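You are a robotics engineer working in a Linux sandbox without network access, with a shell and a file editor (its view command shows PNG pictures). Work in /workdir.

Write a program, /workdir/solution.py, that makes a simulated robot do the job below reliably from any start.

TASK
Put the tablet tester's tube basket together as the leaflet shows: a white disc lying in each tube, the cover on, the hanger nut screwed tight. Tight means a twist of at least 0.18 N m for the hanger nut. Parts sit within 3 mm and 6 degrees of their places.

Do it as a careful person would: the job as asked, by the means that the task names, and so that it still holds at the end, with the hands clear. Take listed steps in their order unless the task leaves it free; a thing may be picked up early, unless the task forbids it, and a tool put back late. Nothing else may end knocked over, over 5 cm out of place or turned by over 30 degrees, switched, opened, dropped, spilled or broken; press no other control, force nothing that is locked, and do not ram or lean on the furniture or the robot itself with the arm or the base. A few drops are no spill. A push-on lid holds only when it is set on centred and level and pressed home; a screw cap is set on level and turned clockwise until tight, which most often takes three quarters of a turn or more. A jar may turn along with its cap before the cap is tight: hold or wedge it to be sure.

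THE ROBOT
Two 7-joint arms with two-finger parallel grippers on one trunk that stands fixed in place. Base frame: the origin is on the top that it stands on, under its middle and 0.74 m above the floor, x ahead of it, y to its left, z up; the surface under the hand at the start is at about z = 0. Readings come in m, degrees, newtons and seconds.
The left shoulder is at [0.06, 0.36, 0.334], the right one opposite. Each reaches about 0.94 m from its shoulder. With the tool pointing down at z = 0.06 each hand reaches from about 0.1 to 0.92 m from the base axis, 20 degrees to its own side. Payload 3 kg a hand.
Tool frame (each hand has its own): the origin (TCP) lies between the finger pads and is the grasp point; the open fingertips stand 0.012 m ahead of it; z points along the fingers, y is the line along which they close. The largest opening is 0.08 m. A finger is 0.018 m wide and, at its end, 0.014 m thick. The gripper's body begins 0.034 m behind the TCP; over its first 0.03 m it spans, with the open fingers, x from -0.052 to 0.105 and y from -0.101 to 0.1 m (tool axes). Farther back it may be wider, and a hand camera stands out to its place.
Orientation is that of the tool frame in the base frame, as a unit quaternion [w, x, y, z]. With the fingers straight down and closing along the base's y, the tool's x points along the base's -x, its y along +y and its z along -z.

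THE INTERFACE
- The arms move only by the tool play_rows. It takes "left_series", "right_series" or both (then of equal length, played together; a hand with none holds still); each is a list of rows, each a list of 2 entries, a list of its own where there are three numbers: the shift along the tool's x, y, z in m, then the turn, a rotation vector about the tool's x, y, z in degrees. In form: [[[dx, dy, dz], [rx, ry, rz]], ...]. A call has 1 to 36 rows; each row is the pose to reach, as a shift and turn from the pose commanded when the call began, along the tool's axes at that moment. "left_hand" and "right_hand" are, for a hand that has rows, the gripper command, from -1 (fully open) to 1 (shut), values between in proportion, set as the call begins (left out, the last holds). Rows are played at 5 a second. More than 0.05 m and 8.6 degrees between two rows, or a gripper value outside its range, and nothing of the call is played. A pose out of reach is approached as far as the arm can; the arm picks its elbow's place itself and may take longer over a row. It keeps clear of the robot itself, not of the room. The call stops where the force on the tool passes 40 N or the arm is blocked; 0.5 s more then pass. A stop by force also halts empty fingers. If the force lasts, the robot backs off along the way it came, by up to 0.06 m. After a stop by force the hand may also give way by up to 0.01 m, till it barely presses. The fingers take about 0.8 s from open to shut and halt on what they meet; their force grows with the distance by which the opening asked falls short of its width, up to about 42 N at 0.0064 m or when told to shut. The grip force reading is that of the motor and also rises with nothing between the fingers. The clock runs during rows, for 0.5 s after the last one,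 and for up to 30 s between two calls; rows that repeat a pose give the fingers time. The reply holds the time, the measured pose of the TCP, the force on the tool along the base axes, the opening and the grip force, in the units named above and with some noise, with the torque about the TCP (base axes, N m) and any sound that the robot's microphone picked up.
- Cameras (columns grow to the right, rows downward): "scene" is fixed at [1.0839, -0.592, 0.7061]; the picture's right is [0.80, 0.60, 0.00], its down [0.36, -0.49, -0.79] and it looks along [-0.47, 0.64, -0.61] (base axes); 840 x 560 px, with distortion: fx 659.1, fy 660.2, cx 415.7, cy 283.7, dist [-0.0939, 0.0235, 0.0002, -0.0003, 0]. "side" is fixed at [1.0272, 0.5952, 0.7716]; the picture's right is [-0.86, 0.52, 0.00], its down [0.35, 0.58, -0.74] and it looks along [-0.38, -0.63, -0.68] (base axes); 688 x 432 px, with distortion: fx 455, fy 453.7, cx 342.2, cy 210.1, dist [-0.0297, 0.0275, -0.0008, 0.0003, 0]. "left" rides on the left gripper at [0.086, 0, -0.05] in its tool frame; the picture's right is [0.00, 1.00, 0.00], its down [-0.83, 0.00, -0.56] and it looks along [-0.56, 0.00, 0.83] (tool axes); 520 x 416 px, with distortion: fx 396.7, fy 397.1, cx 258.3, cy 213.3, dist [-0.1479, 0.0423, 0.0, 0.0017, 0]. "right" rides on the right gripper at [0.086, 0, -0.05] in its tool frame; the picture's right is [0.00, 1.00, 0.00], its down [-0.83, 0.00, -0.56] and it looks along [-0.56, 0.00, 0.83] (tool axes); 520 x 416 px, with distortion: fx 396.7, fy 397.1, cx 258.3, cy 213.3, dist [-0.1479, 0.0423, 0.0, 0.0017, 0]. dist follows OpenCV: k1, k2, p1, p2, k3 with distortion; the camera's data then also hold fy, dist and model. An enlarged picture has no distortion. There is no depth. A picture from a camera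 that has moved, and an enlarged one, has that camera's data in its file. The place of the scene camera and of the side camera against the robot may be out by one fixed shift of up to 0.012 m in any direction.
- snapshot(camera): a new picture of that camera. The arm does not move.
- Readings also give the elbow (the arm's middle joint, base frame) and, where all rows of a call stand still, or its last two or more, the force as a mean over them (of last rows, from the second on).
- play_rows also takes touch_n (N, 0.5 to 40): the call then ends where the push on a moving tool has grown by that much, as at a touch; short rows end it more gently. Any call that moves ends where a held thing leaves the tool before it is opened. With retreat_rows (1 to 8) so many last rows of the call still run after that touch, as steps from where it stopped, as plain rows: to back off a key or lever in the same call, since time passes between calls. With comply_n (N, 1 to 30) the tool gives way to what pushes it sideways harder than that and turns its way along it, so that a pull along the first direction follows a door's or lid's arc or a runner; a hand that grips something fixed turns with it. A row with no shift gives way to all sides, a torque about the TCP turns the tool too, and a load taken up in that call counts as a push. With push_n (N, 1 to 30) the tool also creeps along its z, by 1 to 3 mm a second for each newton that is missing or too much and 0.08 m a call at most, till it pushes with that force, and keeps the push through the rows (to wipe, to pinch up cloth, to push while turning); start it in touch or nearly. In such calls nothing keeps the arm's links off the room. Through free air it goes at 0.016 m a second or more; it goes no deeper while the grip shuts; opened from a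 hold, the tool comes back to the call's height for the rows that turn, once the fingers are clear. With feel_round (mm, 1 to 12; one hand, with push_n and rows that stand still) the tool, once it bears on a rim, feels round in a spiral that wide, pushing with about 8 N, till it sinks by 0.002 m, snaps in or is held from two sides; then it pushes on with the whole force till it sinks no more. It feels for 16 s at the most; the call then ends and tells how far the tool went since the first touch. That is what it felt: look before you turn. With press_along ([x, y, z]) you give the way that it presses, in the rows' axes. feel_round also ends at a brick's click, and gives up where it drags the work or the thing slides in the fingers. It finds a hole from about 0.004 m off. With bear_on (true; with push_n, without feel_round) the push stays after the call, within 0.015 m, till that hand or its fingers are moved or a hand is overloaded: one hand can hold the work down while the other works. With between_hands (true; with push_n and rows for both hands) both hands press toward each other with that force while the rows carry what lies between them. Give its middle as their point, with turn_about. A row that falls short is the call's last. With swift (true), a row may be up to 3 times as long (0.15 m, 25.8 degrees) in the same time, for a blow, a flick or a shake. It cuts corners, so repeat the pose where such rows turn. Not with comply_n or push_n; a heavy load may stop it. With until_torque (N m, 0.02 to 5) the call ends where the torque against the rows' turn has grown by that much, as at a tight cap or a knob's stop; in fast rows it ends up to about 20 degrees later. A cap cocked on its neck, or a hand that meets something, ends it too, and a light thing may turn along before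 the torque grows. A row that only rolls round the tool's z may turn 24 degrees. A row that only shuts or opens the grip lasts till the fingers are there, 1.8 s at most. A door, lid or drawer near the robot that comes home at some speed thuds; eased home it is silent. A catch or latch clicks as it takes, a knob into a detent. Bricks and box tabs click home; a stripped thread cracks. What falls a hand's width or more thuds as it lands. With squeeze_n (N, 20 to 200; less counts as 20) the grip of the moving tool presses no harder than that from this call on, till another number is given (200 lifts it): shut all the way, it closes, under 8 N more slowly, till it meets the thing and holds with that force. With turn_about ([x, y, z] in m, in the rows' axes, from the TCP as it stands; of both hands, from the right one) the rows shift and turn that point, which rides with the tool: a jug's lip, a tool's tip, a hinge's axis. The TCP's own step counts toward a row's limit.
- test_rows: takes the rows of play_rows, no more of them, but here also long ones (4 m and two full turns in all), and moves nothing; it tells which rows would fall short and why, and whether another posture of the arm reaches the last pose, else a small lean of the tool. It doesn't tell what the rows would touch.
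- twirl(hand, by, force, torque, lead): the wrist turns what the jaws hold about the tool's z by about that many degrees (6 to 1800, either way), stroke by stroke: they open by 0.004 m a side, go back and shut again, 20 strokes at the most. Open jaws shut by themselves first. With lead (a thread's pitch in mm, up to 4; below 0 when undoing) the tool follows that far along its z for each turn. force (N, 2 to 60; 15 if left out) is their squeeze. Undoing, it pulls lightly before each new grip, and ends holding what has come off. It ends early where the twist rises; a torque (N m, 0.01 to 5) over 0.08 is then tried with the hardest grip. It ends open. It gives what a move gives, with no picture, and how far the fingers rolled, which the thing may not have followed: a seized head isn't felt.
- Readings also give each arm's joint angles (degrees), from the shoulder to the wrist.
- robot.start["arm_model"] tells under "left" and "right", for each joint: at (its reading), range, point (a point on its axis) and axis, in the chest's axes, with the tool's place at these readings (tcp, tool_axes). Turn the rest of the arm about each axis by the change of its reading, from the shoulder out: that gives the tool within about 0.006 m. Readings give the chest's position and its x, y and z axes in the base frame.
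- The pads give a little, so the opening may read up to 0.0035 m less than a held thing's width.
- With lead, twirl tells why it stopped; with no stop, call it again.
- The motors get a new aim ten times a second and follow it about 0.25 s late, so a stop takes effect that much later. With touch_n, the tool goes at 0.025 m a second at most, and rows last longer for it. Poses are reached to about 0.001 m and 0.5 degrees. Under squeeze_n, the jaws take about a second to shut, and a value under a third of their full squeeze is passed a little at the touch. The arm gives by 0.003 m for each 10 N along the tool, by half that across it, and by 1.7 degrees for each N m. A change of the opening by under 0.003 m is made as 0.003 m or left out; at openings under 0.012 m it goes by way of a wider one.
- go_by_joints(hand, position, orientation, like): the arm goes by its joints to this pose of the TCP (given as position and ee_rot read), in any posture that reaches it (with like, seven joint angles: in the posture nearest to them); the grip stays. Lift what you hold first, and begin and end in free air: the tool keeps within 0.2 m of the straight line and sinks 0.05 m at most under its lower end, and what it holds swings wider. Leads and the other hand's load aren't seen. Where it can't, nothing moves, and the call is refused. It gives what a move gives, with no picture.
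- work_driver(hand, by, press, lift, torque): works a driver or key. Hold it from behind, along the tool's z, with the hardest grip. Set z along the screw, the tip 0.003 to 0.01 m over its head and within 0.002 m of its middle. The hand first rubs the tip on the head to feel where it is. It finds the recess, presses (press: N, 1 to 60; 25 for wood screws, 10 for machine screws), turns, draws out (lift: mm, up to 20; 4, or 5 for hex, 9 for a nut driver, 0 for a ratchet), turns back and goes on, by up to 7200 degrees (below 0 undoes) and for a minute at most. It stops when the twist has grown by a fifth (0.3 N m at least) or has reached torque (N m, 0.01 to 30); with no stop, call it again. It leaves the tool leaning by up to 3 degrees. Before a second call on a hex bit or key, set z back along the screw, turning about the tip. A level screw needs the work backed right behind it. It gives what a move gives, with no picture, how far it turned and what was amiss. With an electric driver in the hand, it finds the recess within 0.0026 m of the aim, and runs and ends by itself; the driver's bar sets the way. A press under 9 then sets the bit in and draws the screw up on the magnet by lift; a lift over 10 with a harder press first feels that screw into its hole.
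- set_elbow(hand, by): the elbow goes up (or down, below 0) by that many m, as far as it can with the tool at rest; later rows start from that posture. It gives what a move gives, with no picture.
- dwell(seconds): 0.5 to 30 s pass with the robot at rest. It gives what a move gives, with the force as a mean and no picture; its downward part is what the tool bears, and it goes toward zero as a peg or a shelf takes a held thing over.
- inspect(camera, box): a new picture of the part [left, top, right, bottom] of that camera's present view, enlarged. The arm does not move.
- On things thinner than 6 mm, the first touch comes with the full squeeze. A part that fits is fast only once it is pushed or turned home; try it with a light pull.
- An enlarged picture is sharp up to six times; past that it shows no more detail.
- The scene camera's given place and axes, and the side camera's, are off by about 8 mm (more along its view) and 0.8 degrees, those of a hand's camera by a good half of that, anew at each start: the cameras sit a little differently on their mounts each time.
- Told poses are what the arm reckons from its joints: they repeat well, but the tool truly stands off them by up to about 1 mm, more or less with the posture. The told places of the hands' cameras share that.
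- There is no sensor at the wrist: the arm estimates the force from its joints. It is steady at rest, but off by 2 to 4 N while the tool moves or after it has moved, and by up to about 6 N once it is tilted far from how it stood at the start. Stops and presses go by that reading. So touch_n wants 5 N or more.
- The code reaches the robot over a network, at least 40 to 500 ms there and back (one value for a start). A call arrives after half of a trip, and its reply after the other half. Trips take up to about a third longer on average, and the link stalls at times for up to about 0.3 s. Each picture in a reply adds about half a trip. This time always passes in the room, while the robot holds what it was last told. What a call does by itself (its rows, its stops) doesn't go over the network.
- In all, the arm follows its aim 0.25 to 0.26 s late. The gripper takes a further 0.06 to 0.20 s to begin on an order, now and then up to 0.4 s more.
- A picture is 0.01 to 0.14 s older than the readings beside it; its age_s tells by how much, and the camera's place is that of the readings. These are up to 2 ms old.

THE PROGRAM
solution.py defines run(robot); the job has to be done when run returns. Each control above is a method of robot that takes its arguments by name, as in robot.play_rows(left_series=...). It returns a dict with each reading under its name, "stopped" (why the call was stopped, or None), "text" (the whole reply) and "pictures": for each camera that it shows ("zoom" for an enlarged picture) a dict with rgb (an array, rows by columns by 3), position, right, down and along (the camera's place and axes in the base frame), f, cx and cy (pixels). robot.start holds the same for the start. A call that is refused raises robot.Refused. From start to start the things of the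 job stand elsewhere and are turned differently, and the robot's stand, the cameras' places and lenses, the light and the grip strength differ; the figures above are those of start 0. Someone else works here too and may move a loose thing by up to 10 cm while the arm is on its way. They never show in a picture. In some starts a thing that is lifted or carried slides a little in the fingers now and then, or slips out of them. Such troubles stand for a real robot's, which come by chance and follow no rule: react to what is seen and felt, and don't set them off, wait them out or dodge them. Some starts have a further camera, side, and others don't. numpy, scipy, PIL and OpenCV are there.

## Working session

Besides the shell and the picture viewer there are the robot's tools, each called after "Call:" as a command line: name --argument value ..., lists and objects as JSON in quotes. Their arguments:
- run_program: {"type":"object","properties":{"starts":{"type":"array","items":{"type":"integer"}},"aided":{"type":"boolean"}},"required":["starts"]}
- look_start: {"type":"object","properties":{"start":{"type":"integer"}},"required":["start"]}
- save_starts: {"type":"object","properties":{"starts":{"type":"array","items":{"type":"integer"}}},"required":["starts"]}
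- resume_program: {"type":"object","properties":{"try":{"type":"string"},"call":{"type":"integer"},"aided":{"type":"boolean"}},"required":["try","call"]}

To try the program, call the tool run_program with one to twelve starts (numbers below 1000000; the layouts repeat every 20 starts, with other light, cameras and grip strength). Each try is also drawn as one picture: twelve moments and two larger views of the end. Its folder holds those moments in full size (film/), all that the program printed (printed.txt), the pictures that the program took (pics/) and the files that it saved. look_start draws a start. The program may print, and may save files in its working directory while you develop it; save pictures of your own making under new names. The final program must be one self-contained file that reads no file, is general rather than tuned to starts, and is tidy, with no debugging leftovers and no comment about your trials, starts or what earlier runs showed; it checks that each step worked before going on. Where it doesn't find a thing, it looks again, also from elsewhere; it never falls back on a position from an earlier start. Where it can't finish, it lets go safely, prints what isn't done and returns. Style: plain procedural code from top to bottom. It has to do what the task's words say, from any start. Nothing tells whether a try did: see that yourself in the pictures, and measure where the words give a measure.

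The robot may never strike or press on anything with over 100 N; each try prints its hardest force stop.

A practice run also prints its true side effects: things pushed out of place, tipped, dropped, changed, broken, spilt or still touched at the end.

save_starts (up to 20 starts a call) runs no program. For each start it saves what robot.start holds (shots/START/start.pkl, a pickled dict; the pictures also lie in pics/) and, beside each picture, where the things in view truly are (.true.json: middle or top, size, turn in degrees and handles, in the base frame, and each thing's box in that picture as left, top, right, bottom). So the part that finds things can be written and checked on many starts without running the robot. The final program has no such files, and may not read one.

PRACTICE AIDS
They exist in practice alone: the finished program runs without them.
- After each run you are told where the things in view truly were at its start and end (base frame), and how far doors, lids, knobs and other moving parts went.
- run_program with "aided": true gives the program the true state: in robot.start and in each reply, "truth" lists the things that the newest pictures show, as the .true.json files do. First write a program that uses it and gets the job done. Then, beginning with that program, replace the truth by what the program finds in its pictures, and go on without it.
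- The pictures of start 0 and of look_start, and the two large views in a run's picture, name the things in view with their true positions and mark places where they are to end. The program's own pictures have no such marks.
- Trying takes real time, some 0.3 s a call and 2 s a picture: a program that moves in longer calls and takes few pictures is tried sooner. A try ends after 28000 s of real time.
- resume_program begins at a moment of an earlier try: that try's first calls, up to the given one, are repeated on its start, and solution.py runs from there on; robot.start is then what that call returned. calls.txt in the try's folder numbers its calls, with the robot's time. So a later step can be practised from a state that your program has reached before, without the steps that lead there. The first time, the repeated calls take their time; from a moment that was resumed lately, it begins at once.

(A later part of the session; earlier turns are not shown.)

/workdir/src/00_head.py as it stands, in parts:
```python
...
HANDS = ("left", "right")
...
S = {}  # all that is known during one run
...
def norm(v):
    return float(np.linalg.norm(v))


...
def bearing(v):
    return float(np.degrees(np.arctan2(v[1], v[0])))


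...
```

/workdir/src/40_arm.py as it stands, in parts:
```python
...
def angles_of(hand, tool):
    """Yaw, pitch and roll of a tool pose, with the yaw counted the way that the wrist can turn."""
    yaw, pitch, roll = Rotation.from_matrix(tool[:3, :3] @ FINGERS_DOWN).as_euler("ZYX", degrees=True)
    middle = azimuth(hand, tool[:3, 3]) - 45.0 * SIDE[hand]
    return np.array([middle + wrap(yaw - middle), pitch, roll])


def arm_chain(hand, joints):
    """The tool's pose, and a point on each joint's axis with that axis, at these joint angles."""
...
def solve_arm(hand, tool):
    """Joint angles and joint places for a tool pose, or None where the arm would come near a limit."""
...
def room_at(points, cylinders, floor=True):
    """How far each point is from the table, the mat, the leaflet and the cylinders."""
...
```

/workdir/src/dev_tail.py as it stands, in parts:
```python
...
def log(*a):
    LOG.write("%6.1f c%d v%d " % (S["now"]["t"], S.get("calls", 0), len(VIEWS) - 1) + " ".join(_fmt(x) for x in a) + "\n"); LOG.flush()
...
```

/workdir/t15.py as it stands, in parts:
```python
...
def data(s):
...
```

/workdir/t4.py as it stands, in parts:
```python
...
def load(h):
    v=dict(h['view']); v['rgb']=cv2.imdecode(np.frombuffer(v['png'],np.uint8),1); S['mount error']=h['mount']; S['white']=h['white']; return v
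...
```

View /workdir/runs/040_start106/film.png

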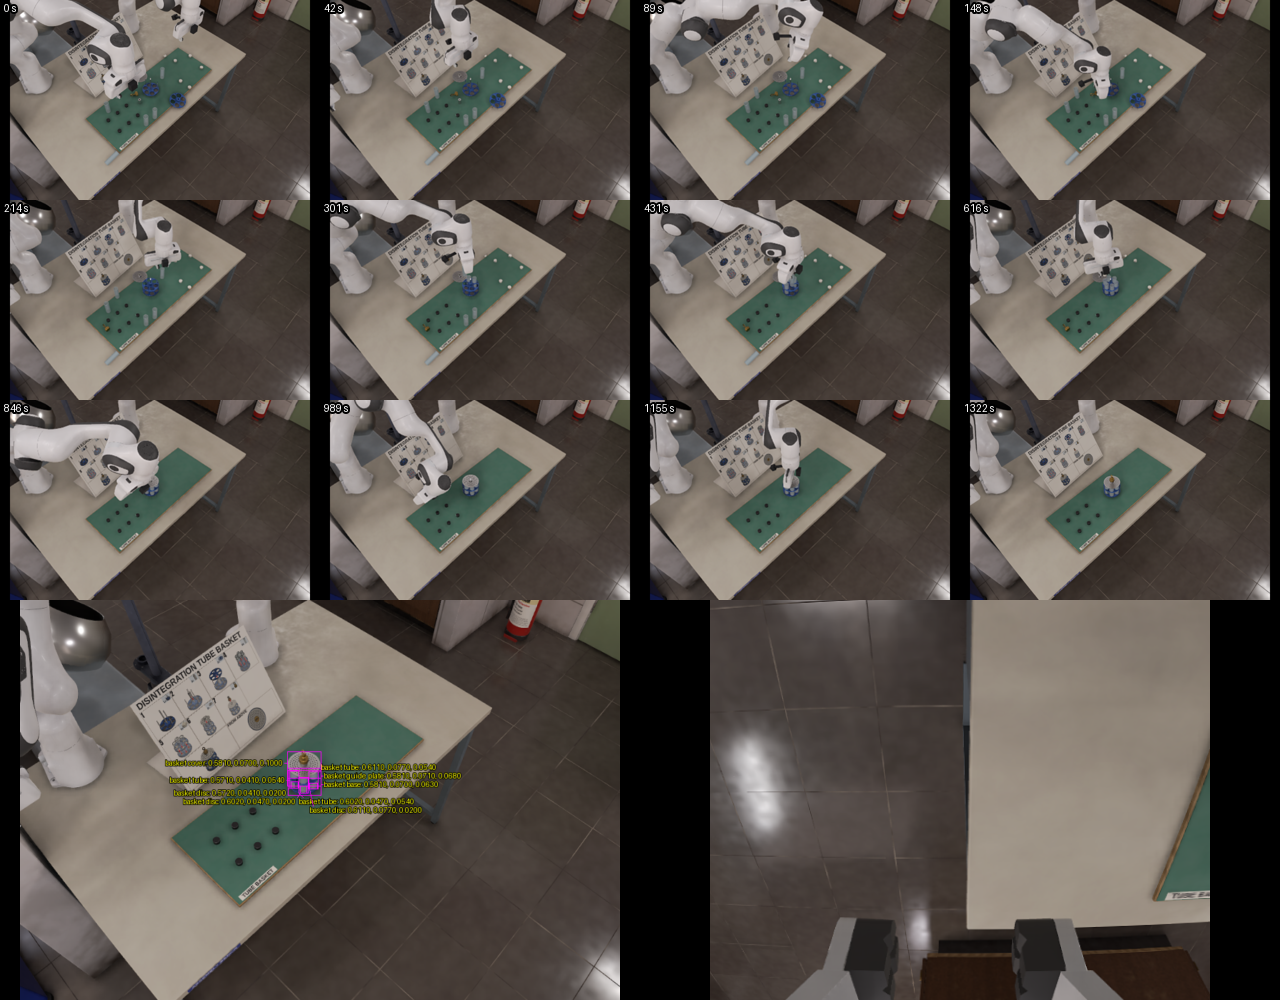

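```bash
cd /workdir && grep -H "leant\|struck" runs/0*/log.txt | cut -c1-200; echo; grep -H "blocked" runs/0[23]*/log.txt | cut -c1-220; cat src/dev_tail.py; head -5 runs/040_start106/calls.txt; ls runs/040_start106
```

```text
runs/013_start25/log.txt: 637.3 c369 v123    reply play_rows the right wrist leant on something, up to 23 N / stops so far: 1, the hardest at 40 N / stopped in row 23 (right hand): the force on the to
runs/013_start25/log.txt: 643.6 c370 v123    reply dwell the right wrist leant on something, up to 8 N / stops so far: 1, the hardest at 40 N
runs/013_start25/log.txt: 779.6 c446 v154    reply play_rows the right wrist leant on something, up to 5 N / stops so far: 2, the hardest at 40 N / stopped in row 8 (right hand): the force on the tool
runs/013_start25/log.txt: 920.2 c524 v185    reply play_rows the right wrist leant on something, up to 24 N / stops so far: 4, the hardest at 53 N / stopped in row 19 (right hand): the force on the to
runs/025_start41/log.txt:1369.8 c767 v278    reply play_rows the right forearm leant on something, up to 34 N / stops so far: 1 / stopped in row 2 (right hand): the arm was blocked (forearm on somethi
runs/025_start41/log.txt:1381.0 c776 v278    reply play_rows the right forearm leant on something, up to 81 N / hardest press of base, trunk or arm so far: 50 N / stops so far: 2 / stopped in row 2 (r
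runs/025_start47/log.txt: 211.2 c90 v33    reply play_rows the left forearm leant on something, up to 5 N
runs/025_start47/log.txt: 217.5 c92 v34    reply play_rows the left forearm leant on something, up to 11 N
runs/035_start70/log.txt: 272.0 c128 v48    reply play_rows the right forearm leant on something, up to 7 N
runs/035_start71/log.txt: 835.7 c420 v146    reply play_rows the right forearm leant on something, up to 9 N
runs/035_start77/log.txt: 567.0 c296 v105    reply play_rows the right wrist leant on something, up to 47 N / hardest press of base, trunk or arm so far: 34 N / stopped in row 5 (right hand): the arm 
runs/035_start77/log.txt: 569.5 c297 v105    reply dwell the right wrist leant on something, up to 17 N / hardest press of base, trunk or arm so far: 34 N
runs/035_start77/log.txt: 570.6 c298 v105    reply play_rows the right wrist leant on something, up to 9 N / hardest press of base, trunk or arm so far: 34 N
runs/035_start77/log.txt: 571.6 c299 v105    reply dwell the right wrist leant on something, up to 11 N / hardest press of base, trunk or arm so far: 34 N
runs/035_start77/log.txt: 572.7 c300 v105    reply play_rows the right wrist leant on something, up to 10 N / hardest press of base, trunk or arm so far: 34 N
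runs/036_start89/log.txt: 779.9 c397 v134    reply play_rows the left forearm leant on something, up to 34 N / stopped in row 33 (left hand): the arm was blocked (forearm on something outside); the co
runs/036_start89/log.txt: 787.2 c398 v134    reply dwell the left forearm leant on something, up to 7 N
runs/036_start89/log.txt: 788.4 c399 v134    reply play_rows the left forearm leant on something, up to 7 N
runs/036_start89/log.txt: 865.8 c434 v149    reply play_rows the left upper arm leant on something, up to 17 N
runs/036_start89/log.txt: 868.0 c435 v149    reply play_rows the left upper arm leant on something, up to 17 N
runs/036_start89/log.txt: 869.3 c436 v149    reply play_rows the left upper arm leant on something, up to 17 N
runs/038_start102/log.txt: 999.2 c527 v185    reply play_rows the right forearm leant on something, up to 94 N / hardest press of base, trunk or arm so far: 68 N / stopped in row 21 (right hand): the 
runs/040_start104/log.txt: 256.2 c117 v46    reply play_rows the left forearm leant on something, up to 6 N
runs/040_start106/log.txt: 822.0 c448 v152    reply play_rows the right forearm leant on something, up to 70 N / hardest press of base, trunk or arm so far: 64 N / stopped in row 9 (right hand): the a
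runs/040_start106/log.txt: 845.9 c465 v158    reply play_rows the right forearm leant on something, up to 61 N / hardest press of base, trunk or arm so far: 64 N / stopped in row 16 (right hand): the 
runs/040_start106/log.txt: 876.8 c490 v165    reply play_rows the right forearm leant on something, up to 51 N / hardest press of base, trunk or arm so far: 64 N / stopped in row 14 (right hand): the 
runs/040_start106/log.txt: 898.8 c507 v171    reply play_rows the right wrist leant on something, up to 10 N / hardest press of base, trunk or arm so far: 64 N / stopped in row 20 (right hand): the ar
runs/040_start106/log.txt: 921.6 c524 v177    reply play_rows the right wrist leant on something, up to 12 N / hardest press of base, trunk or arm so far: 64 N
runs/040_start106/log.txt: 926.2 c525 v177    reply play_rows the right wrist leant on something, up to 14 N / hardest press of base, trunk or arm so far: 64 N
runs/040_start106/log.txt: 930.0 c527 v178    reply play_rows the right wrist leant on something, up to 17 N / hardest press of base, trunk or arm so far: 64 N
runs/040_start106/log.txt: 931.9 c529 v179    reply play_rows the right wrist leant on something, up to 17 N / hardest press of base, trunk or arm so far: 64 N
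runs/040_start106/log.txt: 933.7 c531 v180    reply play_rows the right wrist leant on something, up to 11 N / hardest press of base, trunk or arm so far: 64 N
runs/040_start106/log.txt: 936.1 c533 v181    reply play_rows the right wrist leant on something, up to 12 N / hardest press of base, trunk or arm so far: 64 N
runs/040_start106/log.txt: 938.1 c535 v182    reply play_rows the right wrist leant on something, up to 12 N / hardest press of base, trunk or arm so far: 64 N
runs/040_start106/log.txt: 940.2 c537 v183    reply play_rows the right wrist leant on something, up to 15 N / hardest press of base, trunk or arm so far: 64 N
runs/040_start106/log.txt: 943.5 c539 v184    reply play_rows the right wrist leant on something, up to 11 N / hardest press of base, trunk or arm so far: 64 N
runs/040_start106/log.txt: 947.1 c541 v185    reply play_rows the right wrist leant on something, up to 14 N / hardest press of base, trunk or arm so far: 64 N
runs/040_start106/log.txt: 965.0 c542 v185    reply play_rows the right wrist leant on something, up to 10 N / hardest press of base, trunk or arm so far: 64 N
runs/040_start112/log.txt: 166.7 c77 v29    reply play_rows the right forearm leant on something, up to 18 N
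runs/040_start112/log.txt: 174.3 c79 v30    reply play_rows the right forearm leant on something, up to 6 N

runs/025_start41/log.txt:1369.8 c767 v278    reply play_rows the right forearm leant on something, up to 34 N / stops so far: 1 / stopped in row 2 (right hand): the arm was blocked (forearm on something outside); the com
runs/025_start41/log.txt:1371.8 c767 v278 stopped right stopped in row 2 (right hand): the arm was blocked (forearm on something outside); the commanded pose is now the measured one [-1.00 -1.90 -0.70]
runs/025_start41/log.txt:1381.0 c776 v278    reply play_rows the right forearm leant on something, up to 81 N / hardest press of base, trunk or arm so far: 50 N / stops so far: 2 / stopped in row 2 (right hand): the arm 
runs/025_start41/log.txt:1382.8 c776 v278 stopped right stopped in row 2 (right hand): the arm was blocked (forearm on something outside); the commanded pose is now the measured one [-0.70 -2.80 0.20]
runs/035_start77/log.txt: 567.0 c296 v105    reply play_rows the right wrist leant on something, up to 47 N / hardest press of base, trunk or arm so far: 34 N / stopped in row 5 (right hand): the arm was blocked (hand on
runs/035_start77/log.txt: 569.5 c296 v105 stopped right stopped in row 5 (right hand): the arm was blocked (hand on something outside); the commanded pose is now the measured one [-0.40 0.30 1.30]
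runs/036_start89/log.txt: 779.9 c397 v134    reply play_rows the left forearm leant on something, up to 34 N / stopped in row 33 (left hand): the arm was blocked (forearm on something outside); the commanded pose is now 
runs/036_start89/log.txt: 787.2 c397 v134 stopped left stopped in row 33 (left hand): the arm was blocked (forearm on something outside); the commanded pose is now the measured one [0.10 0.90 2.40]
runs/038_start102/log.txt: 999.2 c527 v185    reply play_rows the right forearm leant on something, up to 94 N / hardest press of base, trunk or arm so far: 68 N / stopped in row 21 (right hand): the arm was blocked (for
runs/038_start102/log.txt:1005.0 c527 v185 stopped right stopped in row 21 (right hand): the arm was blocked (forearm on something outside); the commanded pose is now the measured one [1.40 3.30 -1.60]


# ---- development aids
import pickle, traceback, time
LOG = open("log.txt", "w")
VIEWS = []
def _fmt(a):
    if isinstance(a, (float, np.floating)): return "%.2f" % a
    if isinstance(a, (np.ndarray, list, tuple)): return "[" + " ".join(_fmt(x) for x in a) + "]"
    return str(a)
def log(*a):
    LOG.write("%6.1f c%d v%d " % (S["now"]["t"], S.get("calls", 0), len(VIEWS) - 1) + " ".join(_fmt(x) for x in a) + "\n"); LOG.flush()
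CHECKPOINTS = {}
def checkpoint():
    CHECKPOINTS[S.get("calls", 0)] = pickle.dumps({k: v for k, v in S.items() if k not in ("robot", "dev found", "survey", "whole view", "now")} | {"now": {k: v for k, v in S["now"].items() if k != "pictures"}})
    log("CHECKPOINT", S.get("calls", 0), "fitted", len(S["fitted"]))
def restore(robot, run, call):
    d = pickle.load(open("/workdir/runs/%s/data.pkl" % run, "rb"))
    S.clear(); S.update(pickle.loads(d["checkpoints"][call])); S["robot"] = robot; S["whole view"] = d["state"]["whole view"]
def keep(view):
    d = {k: v for k, v in view.items() if k != "rgb"}
    d["png"] = cv2.imencode(".png", view["rgb"])[1].tobytes(); d["truth"] = S.get("dev truth"); d["read"] = {k: v for k, v in S["now"].items() if k.startswith(view["hand"])}; d["t"] = S["now"]["t"]; d["fits"] = []; d["call"] = S.get("calls", 0)
    view["number"] = len(VIEWS); VIEWS.append(d)
    return view
def against(kind, pose):
    """offset of the nearest true part from an estimate, mm"""
    T = [t for t in (S.get("dev truth") or []) if t["name"].endswith(kind)]
    if not T: return ""
    m = carry(pose, [0, 0, MODELS[kind]["height"] / 2]); t = min(T, key=lambda t: norm(m - t["centre"]))
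    return "true-est " + _fmt((t["centre"] - m) * 1e3) + " true tilt %s" % t["tilt"]
_fit = fit
def fit(model, pose, views, reach, prior, screens=(), finest=0.35 * MM):
    out = _fit(model, pose, views, reach, prior, screens, finest)
    name = next((k for k, m in MODELS.items() if m is model), model)
    if "layers" not in views[0]:
        for v in views:
            if "number" in v: VIEWS[v["number"]]["fits"].append(dict(model=name, start=pose, pose=out[0], support=out[1], reach=reach, prior=prior, screens=list(screens), finest=finest, views=[w["number"] for w in views]))
    return out
class _Counting:
    def __init__(self, robot): self._r = robot; self.start = robot.start; self.Refused = robot.Refused
    def __getattr__(self, name):
        f = getattr(self._r, name)
        def call(**k):
            r = f(**k); S["calls"] = S.get("calls", 0) + 1
            if r.get("truth") is not None: S["dev truth"] = r["truth"]
            if name not in ("snapshot", "inspect"):
                extra = [l for l in r["text"].split("\n") if not l.startswith(("t:", "stops so far", "left_", "right_", "chest", "left joints allow", "right joints allow"))]
                if extra: log("   reply", name, " / ".join(extra)[:600])
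            return r
        return call
_run = run
def run(robot):
    t0 = time.process_time()
    try: _run(_Counting(robot))
    except Exception: print(traceback.format_exc()[-250:]); log(traceback.format_exc())
    finally:
        log("cpu", time.process_time() - t0)
        pickle.dump(dict(views=VIEWS, checkpoints=CHECKPOINTS, truth=robot.start.get("truth"), state={k: v for k, v in S.items() if k not in ("robot", "now", "dev found", "survey")}), open("data.pkl", "wb"))
1 4.6 s play_rows
2 8.3 s play_rows
3 8.4 s snapshot
4 10.2 s play_rows
5 10.2 s snapshot
calls.txt
data.pkl
film
film.png
log.txt
pics
printed.txt
solution.py
```

```bash
cd /workdir && cat src/00_head.py | head -120; grep -n "LEAFLET" src/*.py; cat src/50_look.py; cat dry.py | head -40; python3 - <<'EOF'
import pickle
d=pickle.load(open('shots/0/start.pkl','rb'))
import pprint
pprint.pprint(d['arm_model'])
print(d['text'])
EOF
```

```text
"""Put the disintegration tube basket together: spacer, guide plate, six tubes, six discs, cover, hanger nut.

The hand cameras survey the table and are calibrated on the basket's base. Every part is measured by fitting the
edges of its model to enlarged pictures, once where it lies and once more in the fingers. Parts that lie or lean are
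first stood upright on the mat. Lengths are in metres and angles in degrees unless a name says otherwise.
"""
import cv2
import numpy as np
from scipy import ndimage
from scipy.spatial.transform import Rotation

MM = 0.001
UP = np.array([0.0, 0.0, 1.0])
HANDS = ("left", "right")
SIDE = {"left": 1.0, "right": -1.0}
S = {}  # all that is known during one run


class Trouble(Exception):
    """A step went wrong in a way that a fresh look and another attempt may mend."""


# ---------------------------------------------------------------- geometry

def unit(v):
    v = np.asarray(v, float)
    return v / np.maximum(np.linalg.norm(v, axis=-1, keepdims=True), 1e-12)


def norm(v):
    return float(np.linalg.norm(v))


def heading(degrees):
    a = np.radians(degrees)
    return np.stack([np.cos(a), np.sin(a), 0.0 * a], axis=-1)


def bearing(v):
    return float(np.degrees(np.arctan2(v[1], v[0])))


def wrap(degrees, period=360.0):
    return (degrees + period / 2) % period - period / 2


def angle_between(a, b):
    return float(np.degrees(np.arccos(np.clip(unit(a) @ unit(b), -1.0, 1.0))))


def turn(axis, degrees):
    return Rotation.from_rotvec(unit(axis) * np.radians(degrees)).as_matrix()


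def swing(a, b):
    """The smallest rotation that takes direction a to direction b."""
    axis = np.cross(unit(a), unit(b))
    if norm(axis) < 1e-9:
        axis = np.cross(a, [0.6, 0.8, 0.0])
    return turn(axis, angle_between(a, b))


def frame(position, rotation=None):
    T = np.eye(4)
    T[:3, 3] = position
    if rotation is not None:
        T[:3, :3] = rotation
    return T


def invert(T):
    return frame(-T[:3, :3].T @ T[:3, 3], T[:3, :3].T)


def carry(T, points):
    return np.asarray(points, float) @ T[:3, :3].T + T[:3, 3]


def shifted(T, shift):
    return frame(T[:3, 3] + shift, T[:3, :3])


def spun(T, degrees):
    """T turned about its own z axis."""
    return T @ frame([0, 0, 0], turn(UP, degrees))


def nudged(T, step):
    """T shifted by step[:3] and turned about its own origin by the rotation vector step[3:] (radians)."""
    return frame(T[:3, 3] + step[:3], Rotation.from_rotvec(step[3:]).as_matrix() @ T[:3, :3])


def difference(T, T0):
    """The step that nudges T0 to T."""
    return np.r_[T[:3, 3] - T0[:3, 3], Rotation.from_matrix(T[:3, :3] @ T0[:3, :3].T).as_rotvec()]


def tilt_of(T):
    return angle_between(T[:3, 2], UP)
src/10_models.py:6:LEAFLET = (0.42, 0.297, 25.0)                            # its width, its height and how far it leans back
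src/35_detect.py:119:    length, best = int(LEAFLET[0] / (4 * MM)), (-1.0, None)
src/35_detect.py:336:    leaflet = (behind[..., 0] < 5 * MM) & (np.abs(behind[..., 1]) < LEAFLET[0] / 2 + 0.01 - 0.4 * behind[..., 0])
src/40_arm.py:116:    width, height, lean = LEAFLET


# ---------------------------------------------------------------- looking

# Where a hand's camera goes to survey its side of the table: ahead, outwards, and the tool's pitch.
SURVEY = ((0.43, 0.07, 34), (0.43, 0.23, 34), (0.43, 0.39, 34), (0.63, 0.39, 20), (0.62, 0.23, 20), (0.60, 0.07, 18))


def snapshot(hand):
    return keep(make_view(hand, S["robot"].snapshot(camera=hand)["pictures"][hand]))


def look_at(hand, points, margin=8 * MM):
    """An enlarged picture that takes in these points."""
    whole = dict(S["whole view"][hand], told=S["tool"][hand] @ S["mount"][hand])
    size = np.array(whole["rgb"].shape[1::-1], float)
    pixels, depth = project(whole, np.reshape(points, (-1, 3)))
    pad = (margin * whole["focal"][0] / depth)[:, None]
    low, high = np.clip((pixels - pad).min(axis=0), 0, size), np.clip((pixels + pad).max(axis=0), 0, size)
    half = size / 2 * np.clip(((high - low) / size).max(), 0.17, 1.0)
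    middle = np.clip((low + high) / 2, half, size - half)
    reply = S["robot"].inspect(camera=hand, box=[int(edge) for edge in np.r_[middle - half, middle + half]])
    return keep(make_view(hand, reply["pictures"]["zoom"]))


def viewpoint(hand, place, yaw, pitch, distance, ahead=0.0):
    """The tool pose that has the place at a distance from the camera, so many degrees above the picture's middle."""
    camera = frame([0, 0, 0], posture(yaw, pitch)) @ S["mount"][hand]
    sight = turn(camera[:3, 0], ahead) @ camera[:3, 2]
    return frame(place - distance * sight - camera[:3, 3], posture(yaw, pitch))


def clear_view(hand, tool, place, but=None):
    """Whether the hand can be at this pose and see the place from there."""
    eye = (tool @ S["mount"][hand])[:3, 3]
    sight = np.linspace(place + 0.025 * unit(eye - place), eye, 24)
    return (min(hand_room(tool, opening_of(hand), obstacles())) > 0.02 and arm_fits(hand, tool)
            and room_at(sight, obstacles(but, basket=but is not None), floor=False).min() > 8 * MM)


def views_round(hand, place, points, count, but=None, distance=0.24):
    """Enlarged pictures of the points from as many sides, well apart."""
    views, sights = [], []
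    for _ in range(count):
        options = []
        for yaw in range(-180, 180, 20):
            for pitch in (0.0, 15.0, 30.0):
                tool = lifted(hand, viewpoint(hand, place, yaw, pitch, distance, 4.0), TRAVEL)
                sight = (tool @ S["mount"][hand])[:3, 3] - place
                apart = min([angle_between(sight, other) for other in sights] + [38.0])
                effort = abs(angles_of(hand, tool)[0] - angles_of(hand, S["tool"][hand])[0])
                options.append((effort / 12 + pitch / 5 - apart, tool, sight))
        options.sort(key=lambda option: option[0])
        tool, sight = next(((tool, sight) for _, tool, sight in options if clear_view(hand, tool, place, but)), (None, None))
        if tool is None:
            raise Trouble(f"the {hand} hand finds nowhere to look from")
        travel(hand, tool)
        views.append(look_at(hand, points))
        sights.append(sight)
    return views


def survey_views(shift):
    """Pictures of the whole table from above, by each hand on its own side."""
    views = []
    for hand in sorted(HANDS, key=lambda hand: S["tool"][hand][1, 3] * SIDE[hand]):
        for x, y, pitch in SURVEY:
            eye = np.array([x + shift[0], (y + shift[1]) * SIDE[hand], 0.42])
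            tool = frame(eye - posture(0.0, pitch) @ S["mount"][hand][:3, 3], posture(0.0, pitch))
            travel(hand, tool, **({} if S["held"][hand] else {hand + "_hand": -1.0}))
            views.append(snapshot(hand))
    return views


def calibrate(hand):
    """Learn from views of the base how the hand's camera sits on its mount, and by how much the arm tells its height
    too low. Gives whether the base was there."""
    points = carry(S["basket"], np.r_[56 * MM * heading(45.0 * np.arange(8)), [0.115 * UP]])
    middle = carry(S["basket"], 0.03 * UP)
    views = views_round(hand, middle, points, 4, distance=0.27)
    for yaw, pitch in ((0.0, 30.0), (0.0, 15.0)):
        tool = viewpoint(hand, middle, yaw, pitch, 0.38, -6.0)
        if clear_view(hand, tool, middle):
            travel(hand, tool)
            views.append(look_at(hand, points))
            break
    results, before = [], S["mount error"][hand]
    for spin in (0.0, 60.0):
        pose = spun(resting("base", S["basket"][:3, 3]), bearing(S["basket"][:3, 0]) + spin)
        S["mount error"][hand] = before
        pose, support = fit_mount(MODELS["base"], pose, views, 5 * MM, stiffness(0.02, 0.003, 0.15, 3.0))
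        results.append((support, pose, S["mount error"][hand]))
    support, pose, error = max(results, key=lambda result: result[0])
    log("calibrate", hand, [r[0] for r in results], pose[:3, 3] * 1e3, bearing(pose[:3, 0]), difference(error, np.eye(4)) * [1e3, 1e3, 1e3, 57.3, 57.3, 57.3])  # dev
    S["mount error"][hand] = error if support > 0.68 else before
    if support > 0.68:
        S["sag"][hand] = float(np.clip(MAT_TOP - pose[2, 3], -2.5 * MM, 2.5 * MM))
        S["basket"] = shifted(pose, S["sag"][hand] * UP)
        for poses in (S["aim"], S["tool"]):
            poses[hand] = shifted(poses[hand], S["sag"][hand] * UP)
        S["calibrated"].add(hand)
    return support > 0.68
"""planner dry run without the simulator: python3 dry.py seeds... (seed<20: real layout; else random)"""
from dv import *
import time,io,contextlib,copy
F=pickle.load(open('furn.pkl','rb'))
class Refused(Exception): pass
class Robot:
    Refused=Refused
    def __init__(s,n): s.start=pickle.load(open(f'shots/{n}/start.pkl','rb'))
EV=[]
def mplay(hand,poses,**o):
    S['aim'][hand]=S['tool'][hand]=poses[-1]
    c=o.get(hand+'_hand')
    if c is not None: S['now'][hand+'_grip_width']=0.04*(1-c)
    for p in poses[::3]:
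        if solve_arm(hand,p) is None and p[2,3]<0.25: EV.append('noIK')
    return None
def mclose(hand,kind,pose,squeeze=None):
    ih=invert(S['tool'][hand])@pose; w=width_of(kind,ih); S['now'][hand+'_grip_width']=w-0.001
    S['held'][hand]={'kind':kind,'in hand':ih,'as gripped':ih,'down':UP,'pitch':angles_of(hand,S['tool'][hand])[1]}
def mlog(*a):
    if a[0]=='stand aside': EV.append(a[2][:2]+('' if a[5] else '~'))
    if a[0]=='TROUBLE': EV.append('!'+str(a[1]))
def mscrew():
    hand = max(hands_for(dict(pose=S["basket"])), key=lambda hand: len(stroke_range(hand))); yaws=stroke_range(hand)
    if len(yaws)<10: EV.append('range%d'%len(yaws))
    travel(hand, over_nut(S["basket"] @ seat_of("nut", 0), yaws[0], 0.043)); S['tight']=True
G.update(play=mplay,close_on=mclose,log=mlog,keep=lambda v:v,checkpoint=lambda:None,against=lambda *a:'',screw_tight=mscrew,stroke=lambda *a,**k:False,
    look_at=lambda hand,*a,**k:dict(hand=hand,tool=S['tool'][hand]),fit=lambda m,p,*a,**k:(p,1.0),survey=lambda:None,get_clear=lambda:None,take_stock=lambda k:None,see_held=lambda *a:None,see_basket=lambda *a:None,see_seat=lambda k,n,*a:S['basket']@seat_of(k,n),
    part_in_basket=lambda h,k,n:S['basket']@seat_of(k,n))
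def random_layout(rng,f):
    mat,half=f['mat']; S['pegs']=f['pegs']; S['parts']=[]
    def ok(kind,pose,gap):
        pts=carry(pose,part_points(kind)); pts[:,2]=0.012
        cyl=[(frame(np.r_[c[0][:2,3],0]) if tilt_of(c[0])<20 else shifted(c[0],[0,0,0.012-c[0][2,3]]),c[1],c[2]-0.02*(tilt_of(c[0])<20),c[3]+0.02*(tilt_of(c[0])<20)) for c in obstacles()]
        mid=middle_of(kind,pose)*[1,1,0]+[0,0,0.012]
        return room_at(np.r_[pts,[mid]],cyl,floor=False).min()>gap and room_at(np.array([mid]),cyl,floor=False).min()>MODELS[kind]['radius']+gap
    while True:
        S.pop('basket',None); b=carry(mat,[rng.uniform(-.09,.09),rng.uniform(-.06,.04),0])
        if ok('base',frame(b),0.03): break
    S['basket']=frame(b,turn(UP,rng.uniform(0,360)))
{'left': {'at': [8.15, -3.58, 4.79, 119.24, 0.31, 64.32, 12.8],
          'axis': [[0.0, 0.0, -1.0],
                   [0.1417, 0.9899, 0.0],
                   [0.0618, -0.0088, -0.9981],
                   [0.2236, 0.9747, 0.0052],
                   [-0.8789, 0.1994, 0.4332],
                   [0.2213, 0.9752, 0.0003],
                   [-0.0002, -0.0002, 1.0]],
          'point': [[0.06, 0.36, 0.0],
                    [0.06, 0.36, 0.0],
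                    [0.0405, 0.3628, 0.3154],
                    [0.1207, 0.3444, 0.3205],
                    [0.493, 0.2594, 0.2285],
                    [0.493, 0.2594, 0.2285],
                    [0.5788, 0.24, 0.1215]],
          'range': [[-164.0, 164.0],
                    [-99.0, 99.0],
                    [-164.0, 164.0],
                    [6.0, 174.0],
                    [-164.0, 164.0],
                    [-33.0, 179.0],
                    [-209.0, 119.0]],
          'slides': [False, False, False, False, False, False, False],
          'tcp': [0.5789, 0.24, 0.0215],
          'tool_axes': [[-1.0, -0.0002, -0.0002],
                        [-0.0002, 1.0, 0.0002],
                        [0.0002, 0.0002, -1.0]]},
 'right': {'at': [3.06, -9.55, 4.14, 126.43, 0.76, 63.1, 6.82],
           'axis': [[0.0, 0.0, 1.0],
                    [-0.0533, 0.9986, 0.0],
                    [-0.1657, -0.0089, 0.9861],
                    [-0.1243, 0.9922, -0.012],
                    [0.8856, 0.1055, -0.4524],
                    [-0.1184, 0.993, -0.0002],
                    [0.0001, -0.0002, -1.0]],
           'point': [[0.06, -0.36, 0.0],
                     [0.06, -0.36, 0.0],
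                     [0.0076, -0.3628, 0.3117],
                     [0.0883, -0.3525, 0.3253],
                     [0.4653, -0.3065, 0.2252],
                     [0.4653, -0.3065, 0.2252],
                     [0.5527, -0.2961, 0.1182]],
           'range': [[-164.0, 164.0],
                     [-99.0, 99.0],
                     [-164.0, 164.0],
                     [6.0, 174.0],
                     [-164.0, 164.0],
                     [-33.0, 179.0],
                     [-209.0, 119.0]],
           'slides': [False, False, False, False, False, False, False],
           'tcp': [0.5527, -0.2961, 0.0182],
           'tool_axes': [[-1.0, 0.0004, -0.0001],
                         [0.0004, 1.0, -0.0002],
                         [0.0001, -0.0002, -1.0]]}}
t: 0.0
left_position: [0.579, 0.2399, 0.3556]
left_ee_rot: [0.0, 0.0, 1.0, 0.0]
left_ft_force: [0.0, 0.0, 0.0]
left_wrist_torque: [0.0, 0.0, 0.0]
left_grip_width: 0.0801
left_finger_force: 0.1
left_joint angles: [8.1, -3.6, 4.8, 119.2, 0.3, 64.3, 12.8]
left_elbow: [0.1208, 0.3439, 0.6551]
right_position: [0.5527, -0.2961, 0.352]
right_ee_rot: [0.0, 0.0, 1.0, 0.0]
right_ft_force: [0.0, 0.0, 0.0]
right_wrist_torque: [0.0, 0.0, 0.0]
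right_grip_width: 0.0801
right_finger_force: 0.1
right_joint angles: [3.1, -9.6, 4.1, 126.4, 0.8, 63.1, 6.8]
right_elbow: [0.088, -0.3528, 0.659]
chest position: [0.0, 0.0001, 0.3339]
chest axes: [[1.0, 0.0, 0.0], [0.0, 1.0, 0.0], [0.0, 0.0, 1.0]]
```

```bash
cd /workdir && cat dv.py | head -30; cat > t23.py <<'EOF'
from dv import *
import glob,sys
rows=[]
for p in sorted(glob.glob('runs/0[34]*/data.pkl')):
    if p[5:8] not in ('033','035','036','038','040'): continue
    d=pickle.load(open(p,'rb'))
    S.clear(); S.update(d['state'])
    for v in d['views']:
        h=v['hand']; q=np.array(v['read'][h+'_joint angles'])
        tool,pts,ax=arm_chain(h,q)
        sol=solve_arm(h,v['tool'])
        rows.append(dict(run=p[5:-9],n=v['call'],hand=h,q=q,tool=v['tool'],pts=pts,sol=sol,ang=angles_of(h,v['tool']),leaf=S['leaflet']))
pickle.dump(rows,open('joints.pkl','wb'))
print(len(rows))
EOF
python3 t23.py
```

```text
"""dev helpers: D=rundata('006_start25') -> views with rgb, state loaded into S"""
from vis import *
import sys
globals().update(lib())
G['log']=lambda *a: None
def rundata(name):
    d=pickle.load(open(f'runs/{name}/data.pkl','rb'))
    for i,v in enumerate(d['views']): v['rgb']=cv2.imdecode(np.frombuffer(v['png'],np.uint8),1); v['number']=i
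    S.clear(); S.update(d['state']); return d['views'],d['truth']
def model_of(f): return MODELS[f['model']] if isinstance(f['model'],str) else f['model']
def shown(v,scale=1,last=True):
    im=cv2.resize(v['rgb'][...,::-1].copy(),None,fx=scale,fy=scale,interpolation=cv2.INTER_CUBIC); best={}
    for f in v['fits']:
        k=f['model'] if isinstance(f['model'],str) else 'basket'
        if k not in best or last or f['support']>best[k]['support']: best[k]=f
    for (k,f),c in zip(best.items(),((0,0,255),(0,255,0),(255,0,255),(0,255,255))):
        p,t=edges_in_view(model_of(f),f['pose'],v,0.002,f['screens'])
        for u in project(v,carry(f['pose'],p))[0]: cv2.circle(im,tuple(int(round(a)) for a in (u+0.5)*scale-0.5),1,c,-1)
    cv2.putText(im,'v%d '%v['number']+' '.join('%s %.2f'%(k,f['support']) for k,f in best.items()),(3,14),0,0.5,(0,255,255),1)
    return im
if __name__=='__main__':
    V,T=rundata(sys.argv[1]); ids=[int(a) for a in sys.argv[2:] if a.lstrip('-').isdigit()]
    raw='raw' in sys.argv
    mont([V[i]['rgb'][...,::-1].copy() if raw else shown(V[i],last='best' not in sys.argv) for i in ids],'v/a.png',min(len(ids),3 if len(ids)!=4 else 2) if 'small' not in sys.argv else 4,520 if 'small' not in sys.argv else 340)
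11859
```

```bash
cd /workdir && cat > t24.py <<'EOF'
from dv import *
R=pickle.load(open('joints.pkl','rb'))
import matplotlib
EOF
python3 t24.py 2>&1 | tail -1; cat > t24.py <<'EOF'
from dv import *
R=pickle.load(open('joints.pkl','rb'))
R=[r for r in R if r['sol'] is not None]
q=np.array([r['q'] for r in R]); qs=np.array([r['sol'][0] for r in R])
P=np.array([r['pts'] for r in R]); Ps=np.array([r['sol'][1] for r in R])
np.set_printoptions(precision=1,suppress=True,linewidth=200)
pc=[0,0.1,1,5,25,50,75,95,99,99.9,100]
for j in range(7): print('q',j+1,np.percentile(q[:,j],pc), ' pred',np.percentile(qs[:,j],[0,5,50,95,100]))
print('elbow err mm',np.percentile(np.linalg.norm(P[:,3]-Ps[:,3],axis=1)*1e3,pc))
print('wrist err mm',np.percentile(np.linalg.norm(P[:,4]-Ps[:,4],axis=1)*1e3,pc))
print('elbow z',np.percentile(P[:,3,2]*1e3,pc))
# q3 over time for some runs
for run in ('040_start106','038_start102','036_start89','040_start105'):
  for h in HANDS:
    print(run,h,' '.join('%d'%r['q'][2] for r in R if r['run']==run and r['hand']==h)[:700])
EOF
python3 t24.py
```

```text
ModuleNotFoundError: No module named 'matplotlib'
q 1 [-164.1 -159.4 -128.1 -106.   -14.7    4.2   16.1   35.3   72.9  116.2  139.5]  pred [-24.4  -3.2  29.2  42.2  58.2]
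q 2 [-75.2 -67.6 -60.4 -43.2   7.5  24.9  35.2  50.5  60.1  69.   77.8]  pred [-23.4  -2.6  24.   44.3  75.3]
q 3 [-126.5  -92.6  -48.5   -9.2   10.5   24.6   42.4  128.   139.3  144.2  157.1]  pred [-20.9  -0.1   0.    0.1   9.5]
q 4 [ 31.4  37.4  52.9  61.   96.7 111.2 124.2 147.3 158.  163.7 166.1]  pred [ 35.   61.5 112.1 148.1 164.7]
q 5 [-105.2  -80.4  -59.7  -39.8  -20.4   -7.4    3.4   42.2   61.9   80.6  109.2]  pred [-97.5  -5.6   0.   10.7  95.3]
q 6 [ -9.2   0.8  15.6  28.8  40.4  48.9  69.1  99.8 105.9 113.9 128.1]  pred [ -9.5  24.7  45.1  98.5 117.2]
q 7 [-205.5 -188.7 -173.9 -142.6  -56.4  -15.4   13.3   49.3   83.4  105.3  112.5]  pred [-194.1 -152.3  -16.4   56.   105. ]
elbow err mm [  0.    0.1   0.4   1.5  14.9  43.8  85.5 160.9 246.4 299.2 352.6]
wrist err mm [  0.1   0.2   0.4   0.8   4.5  13.5  25.5  45.6  59.3  77.3 140.6]
elbow z [325.8 388.4 426.4 473.4 540.2 577.7 618.6 651.4 658.3 660.5 660.8]
040_start106 left 18 10 1 2 6 10 12 15 23 33 8 1 14 13 13 14 13 14 12 13 13 18 17 16 17 1 11 8 20 18 18 18 19 19 2 11 2 17 16 16 16 17 17 12 2 3 12 10 10 10 12 12 4 -7 3 14 13 13 13 13 13 0 6 3 15 14 14 14 14 14 2 -8 3 10 18 27 13 21 19 19 19 19 19 21 24 11 14 14 14 16 8 0 1 5 8 13 14 25 26 25 25 25 25 24 24 24 23 23 22
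040_start106 right 8 1 -6 -5 0 3 16 26 36 44 14 8 18 12 16 16 16 17 8 14 3 25 18 17 17 16 15 15 11 16 14 26 25 24 24 24 20 7 13 35 33 32 32 28 16 16 16 16 15 15 10 -3 8 37 58 72 122 131 134 134 135 65 72 26 73 80 77 54 60 60 68 72 73 66 51 55 59 128 119 113 125 127 130 124 116 111 125 125 128 117 110 134 53 94 118 138 141 142 142 119
038_start102 left 17 10 1 1 6 10 10 15 24 34 7 0 -12 4 16 16 15 14 19 11 3 3 7 13 17 20 19 28 29 21 23 20 20 25 24 36 36 35 24 14 24 18 29 27 27 26 26 26 10 25 15 38 34 34 33 34 33 33 33 36 36 32 31 23 41 37 37 37 39 39 36 57 27 51 47 47 46 46 46 46 53 50 54 50 50 49 50 50 49 37 48 46 64 72 139 132 134 134 135 133 133 115 134 143 132 133 132 98 91 98 121 120 121 105 121 139 109 107 106 105 104 103 103 102 102 101 101
038_start102 right 10 3 -4 -4 0 4 15 26 36 44 16 11 24 18 21 21 20 25 17 19 7 20 31 22 30 22 13 15 18 21 37 24 24 27 26 25 27 26 39 36 39 37 35 36 38 51 43 48 47 45 45 49 58 48 55 53 50 50 49 55 48 60 58 56 57 82 98 44 14 30 44 41 44 43 41 41 54 40 42 70 66 60 47 52 57 105 116 122 134 109 97 123 139 108 126 132 135 136 136 115
036_start89 left 31 22 13 17 21 23 29 37 47 56 26 13 25 22 31 29 32 33 20 15 30 27 27 27 26 26 34 39 105 117 140 139 142 142 142 133 133 104 118 139 131 132 136 136 136 135 136 127 127 121 103 130 127 130 130 130 131 131 124 132 135 81 78 81 100 100 102 115 91 98 117 110 114 114 115 114 115 114 115 117 97 91 112 105 108 108 108 111 111 96 95 116 108 109 108
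036_start89 right 12 4 -3 -3 1 5 16 21 30 40 11 6 17 24 27 26 26 25 38 26 6 1 -7 5 17 16 16 16 16 4 5 4 16 15 15 14 18 19 21 23 22 21 21 21 21 17 11 12 18 17 17 17 6 0 1 13 12 12 12 11 -1 11 18 17 17 17 5 -5 -4 -3 -3 -4 -9 -9 -10 -16 -23 -24 -20 -19 -14 -10 -9 -21 -30 -28 -37 -44 -26 -14 -13 -13 -36 -7 -8 -8 -7 -6 -6 -5 -6 -6 -5 -3 -5
040_start105 left 12 5 -2 -2 2 6 18 26 35 45 13 8 20 25 30 30 30 27 12 24 35 35 34 34 32 45 40 52 49 46 47 51 38 34 49 46 46 45 40 40 54 39 34 58 52 48 38 43 45 45 55 42 52 48 48 48 46 46 53 40 43 54 50 50 49 49 49 47 44 29 49 45 45 44 45 44 45 44 45 45 41 30 25 39 36 36 35 32 32 43 52 27 35 33 33 32 29 29 25 39 23 38 37 38
040_start105 right 16 9 0 0 5 9 11 18 28 38 8 13 17 6 3 12 15 22 21 20 20 23 28 27 30 29 28 28 20 15 26 38 37 35 36 44 39 32 35 33 31 31 24 34 29 41 38 36 36 50 43 33 32 37 38 49 60 77 63 43 50 49 48 26 57 51 43 36 31 25 21 19 14 12 11 10
```

```bash
cd /workdir && cat > t25.py <<'EOF'
from dv import *
import re,glob
np.set_printoptions(precision=3,suppress=True,linewidth=200)
for run in ('025_start41','035_start77','036_start89','038_start102','040_start106'):
    d=pickle.load(open(f'runs/{run}/data.pkl','rb')); S.clear(); S.update(d['state'])
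    L=open(f'runs/{run}/log.txt').read().split('\n')
    print(run,'leaflet',S['leaflet'][:3,3],bearing(S['leaflet'][:3,0]))
    for i,l in enumerate(L):
        if 'was blocked' in l and 'reply' not in l and 'MISS' in L[i+1]:
            h='right' if 'right' in l else 'left'
            q=np.array([float(x) for x in re.findall(r'\[([^\]]*)\]',L[i+1])[-1].split()])
            tool,pts,ax=arm_chain(h,q)
            links=np.concatenate([np.linspace(pts[3],pts[4],9),[pts[6]]])
            sol=solve_arm(h,tool)
            print(l[:14],h,q,'\n  tool',tool[:3,3],angles_of(h,tool).round(),'elbow',pts[3],'wrist',pts[4],'\n  room',room_at(links,[]))
            if sol: print('  pred',sol[0].round(),sol[1][3],sol[1][4],room_at(np.linspace(sol[1][3],sol[1][4],9),[]))
EOF
python3 t25.py
```

```text
025_start41 leaflet [0.302 0.062 0.   ] -3.0000000000000004
1371.8 c767 v2 right [109.7 -69.5 -76.7 108.3 -40.7 119.5  49.5] 
  tool [ 0.498 -0.342  0.329] [ 0. 34.  0.] elbow [ 0.233 -0.605  0.462] wrist [ 0.567 -0.41   0.532] 
  room [0.462 0.471 0.48  0.479 0.483 0.492 0.505 0.52  0.526 0.402]
  pred [  2.   3.  -0. 113.   1.  98.   1.] [ 0.161 -0.357  0.645] [ 0.542 -0.345  0.549] [0.418 0.41  0.407 0.411 0.42  0.435 0.454 0.478 0.505]
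1382.8 c776 v2 right [109.4 -69.  -76.3 109.  -41.1 118.4  49.1] 
  tool [ 0.499 -0.339  0.33 ] [ 1. 33.  0.] elbow [ 0.232 -0.605  0.465] wrist [ 0.563 -0.406  0.535] 
  room [0.465 0.474 0.48  0.478 0.482 0.49  0.503 0.52  0.528 0.405]
  pred [  2.   3.  -0. 114.   1.  97.   2.] [ 0.156 -0.356  0.646] [ 0.537 -0.342  0.552] [0.419 0.41  0.407 0.41  0.419 0.433 0.452 0.475 0.502]
035_start77 leaflet [ 0.367 -0.009  0.   ] -1.5000000000000002
 569.5 c296 v1 right [-115.9  -69.7  137.5   93.2   51.8    6.4 -164.9] 
  tool [ 0.749 -0.09   0.031] [167.  39.  -1.] elbow [ 0.249 -0.099  0.387] wrist [ 0.553 -0.072  0.139] 
  room [0.104 0.089 0.099 0.12  0.141 0.163 0.184 0.161 0.13  0.1  ]
  pred [ 30.  53. -12.  91. -70.  13. -77.] [ 0.33  -0.225  0.459] [ 0.619 -0.152  0.204] [0.201 0.197 0.204 0.221 0.24  0.259 0.259 0.227 0.195]
036_start89 leaflet [ 0.371 -0.105  0.   ] -6.5
 787.2 c397 v1 left [-79.4 -78.9 105.9 124.3  42.8  54.1 -99.2] 
  tool [0.56  0.233 0.108] [-100.   44.    0.] elbow [0.08  0.036 0.373] wrist [0.447 0.096 0.246] 
  room [0.155 0.121 0.088 0.055 0.026 0.049 0.083 0.116 0.15  0.17 ]
  pred [ 27.  25.  -1. 123. -51.  59. -37.] [0.245 0.268 0.587] [0.492 0.15  0.305] [0.337 0.298 0.263 0.233 0.21  0.198 0.196 0.205 0.216]
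038_start102 leaflet [0.339 0.031 0.   ] 14.499999999999998
1005.0 c527 v1 right [-68.   32.7  69.8 139.1 -38.3  19.6 -24. ] 
  tool [ 0.583 -0.266  0.165] [ 54. -22.  -1.] elbow [ 0.205 -0.512  0.585] wrist [ 0.464 -0.368  0.327] 
  room [0.431 0.392 0.356 0.323 0.295 0.273 0.259 0.253 0.255 0.249]
  pred [  9.   9.   1. 139.  43.  21. -83.] [ 0.189 -0.337  0.633] [ 0.46  -0.285  0.352] [0.38  0.339 0.302 0.268 0.239 0.218 0.207 0.207 0.218]
040_start106 leaflet [0.359 0.023 0.   ] 6.000000000000001
 824.9 c448 v1 right [-68.3  34.8  74.5 148.7  58.3  19.2  43.7] 
  tool [ 0.492 -0.215  0.126] [-99.  51.   1.] elbow [ 0.207 -0.515  0.581] wrist [ 0.411 -0.323  0.306] 
  room [0.433 0.39  0.348 0.309 0.273 0.242 0.218 0.203 0.194 0.18 ]
  pred [  6.  10.   0. 146.  85.  48.  31.] [ 0.195 -0.345  0.631] [ 0.427 -0.318  0.315] [0.379 0.338 0.3   0.265 0.235 0.213 0.2   0.199 0.206]
 849.6 c465 v1 right [-115.6   39.9  114.4  131.5  -36.4   77.6   18. ] 
  tool [ 0.495 -0.451  0.327] [ 0.  6. -0.] elbow [ 0.051 -0.552  0.599] wrist [ 0.433 -0.477  0.541] 
  room [0.504 0.481 0.458 0.438 0.422 0.412 0.408 0.409 0.416 0.38 ]
  pred [-11. -14.   0. 134.  -2.  66. -11.] [ 0.063 -0.36   0.661] [ 0.43  -0.434  0.541] [0.449 0.423 0.401 0.383 0.371 0.366 0.367 0.374 0.388]
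 881.0 c490 v1 right [-135.9   41.6  120.5  137.8  -36.9   73.4    6.1] 
  tool [ 0.447 -0.533  0.324] [0. 3. 0.] elbow [-0.019 -0.535  0.598] wrist [ 0.369 -0.543  0.535] 
  room [0.512 0.493 0.476 0.46  0.445 0.435 0.43  0.431 0.437 0.409]
  pred [-24. -20.   0. 140.  -1.  62. -23.] [ 0.034 -0.349  0.66 ] [ 0.375 -0.498  0.534] [0.455 0.432 0.412 0.396 0.385 0.381 0.383 0.391 0.405]
 903.6 c507 v1 right [-144.8   49.1  119.   140.3  -43.    74.7   -0.2] 
  tool [ 0.4   -0.599  0.318] [-0.  0.  0.] elbow [-0.072 -0.542  0.571] wrist [ 0.313 -0.6    0.526] 
  room [0.511 0.498 0.487 0.477 0.469 0.462 0.459 0.461 0.468 0.418]
  pred [-35. -22.  -0. 144.   0.  59. -35.] [ 0.027 -0.337  0.658] [ 0.329 -0.55   0.526] [0.453 0.433 0.417 0.404 0.397 0.396 0.401 0.412 0.429]
```

```bash
cd /workdir && python3 - <<'EOF'
import cv2,glob
f=sorted(glob.glob('runs/040_start106/film/*'))
print(f)
EOF
```

```text
['runs/040_start106/film/00_0s.png', 'runs/040_start106/film/01_42s.png', 'runs/040_start106/film/02_89s.png', 'runs/040_start106/film/03_148s.png', 'runs/040_start106/film/04_214s.png', 'runs/040_start106/film/05_301s.png', 'runs/040_start106/film/06_431s.png', 'runs/040_start106/film/07_616s.png', 'runs/040_start106/film/08_846s.png', 'runs/040_start106/film/09_989s.png', 'runs/040_start106/film/10_1155s.png', 'runs/040_start106/film/11_1322s.png']
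```

```bash
cd /workdir && python3 - <<'EOF'
import cv2,glob,numpy as np
fs=['runs/040_start106/film/08_846s.png','runs/040_start106/film/11_1322s.png']+sorted(glob.glob('runs/038_start102/film/*'))[8:10]
print(fs)
ims=[cv2.resize(cv2.imread(f),(750,500)) for f in fs]
cv2.imwrite('v/a.png',np.vstack([np.hstack(ims[:2]),np.hstack(ims[2:])]))
EOF
ls shots/ | head -30; ls shots/6 shots/6/pics
```

```text
['runs/040_start106/film/08_846s.png', 'runs/040_start106/film/11_1322s.png', 'runs/038_start102/film/08_901s.png', 'runs/038_start102/film/09_1061s.png']
0
1
10
11
12
13
14
15
16
17
18
19
2
3
4
5
6
7
8
9
shots/6:
pics
start.pkl

shots/6/pics:
000_left.json
000_left.png
000_left.true.json
000_right.json
000_right.png
000_right.true.json
000_scene.json
000_scene.png
000_scene.true.json
000_side.json
000_side.png
000_side.true.json
```

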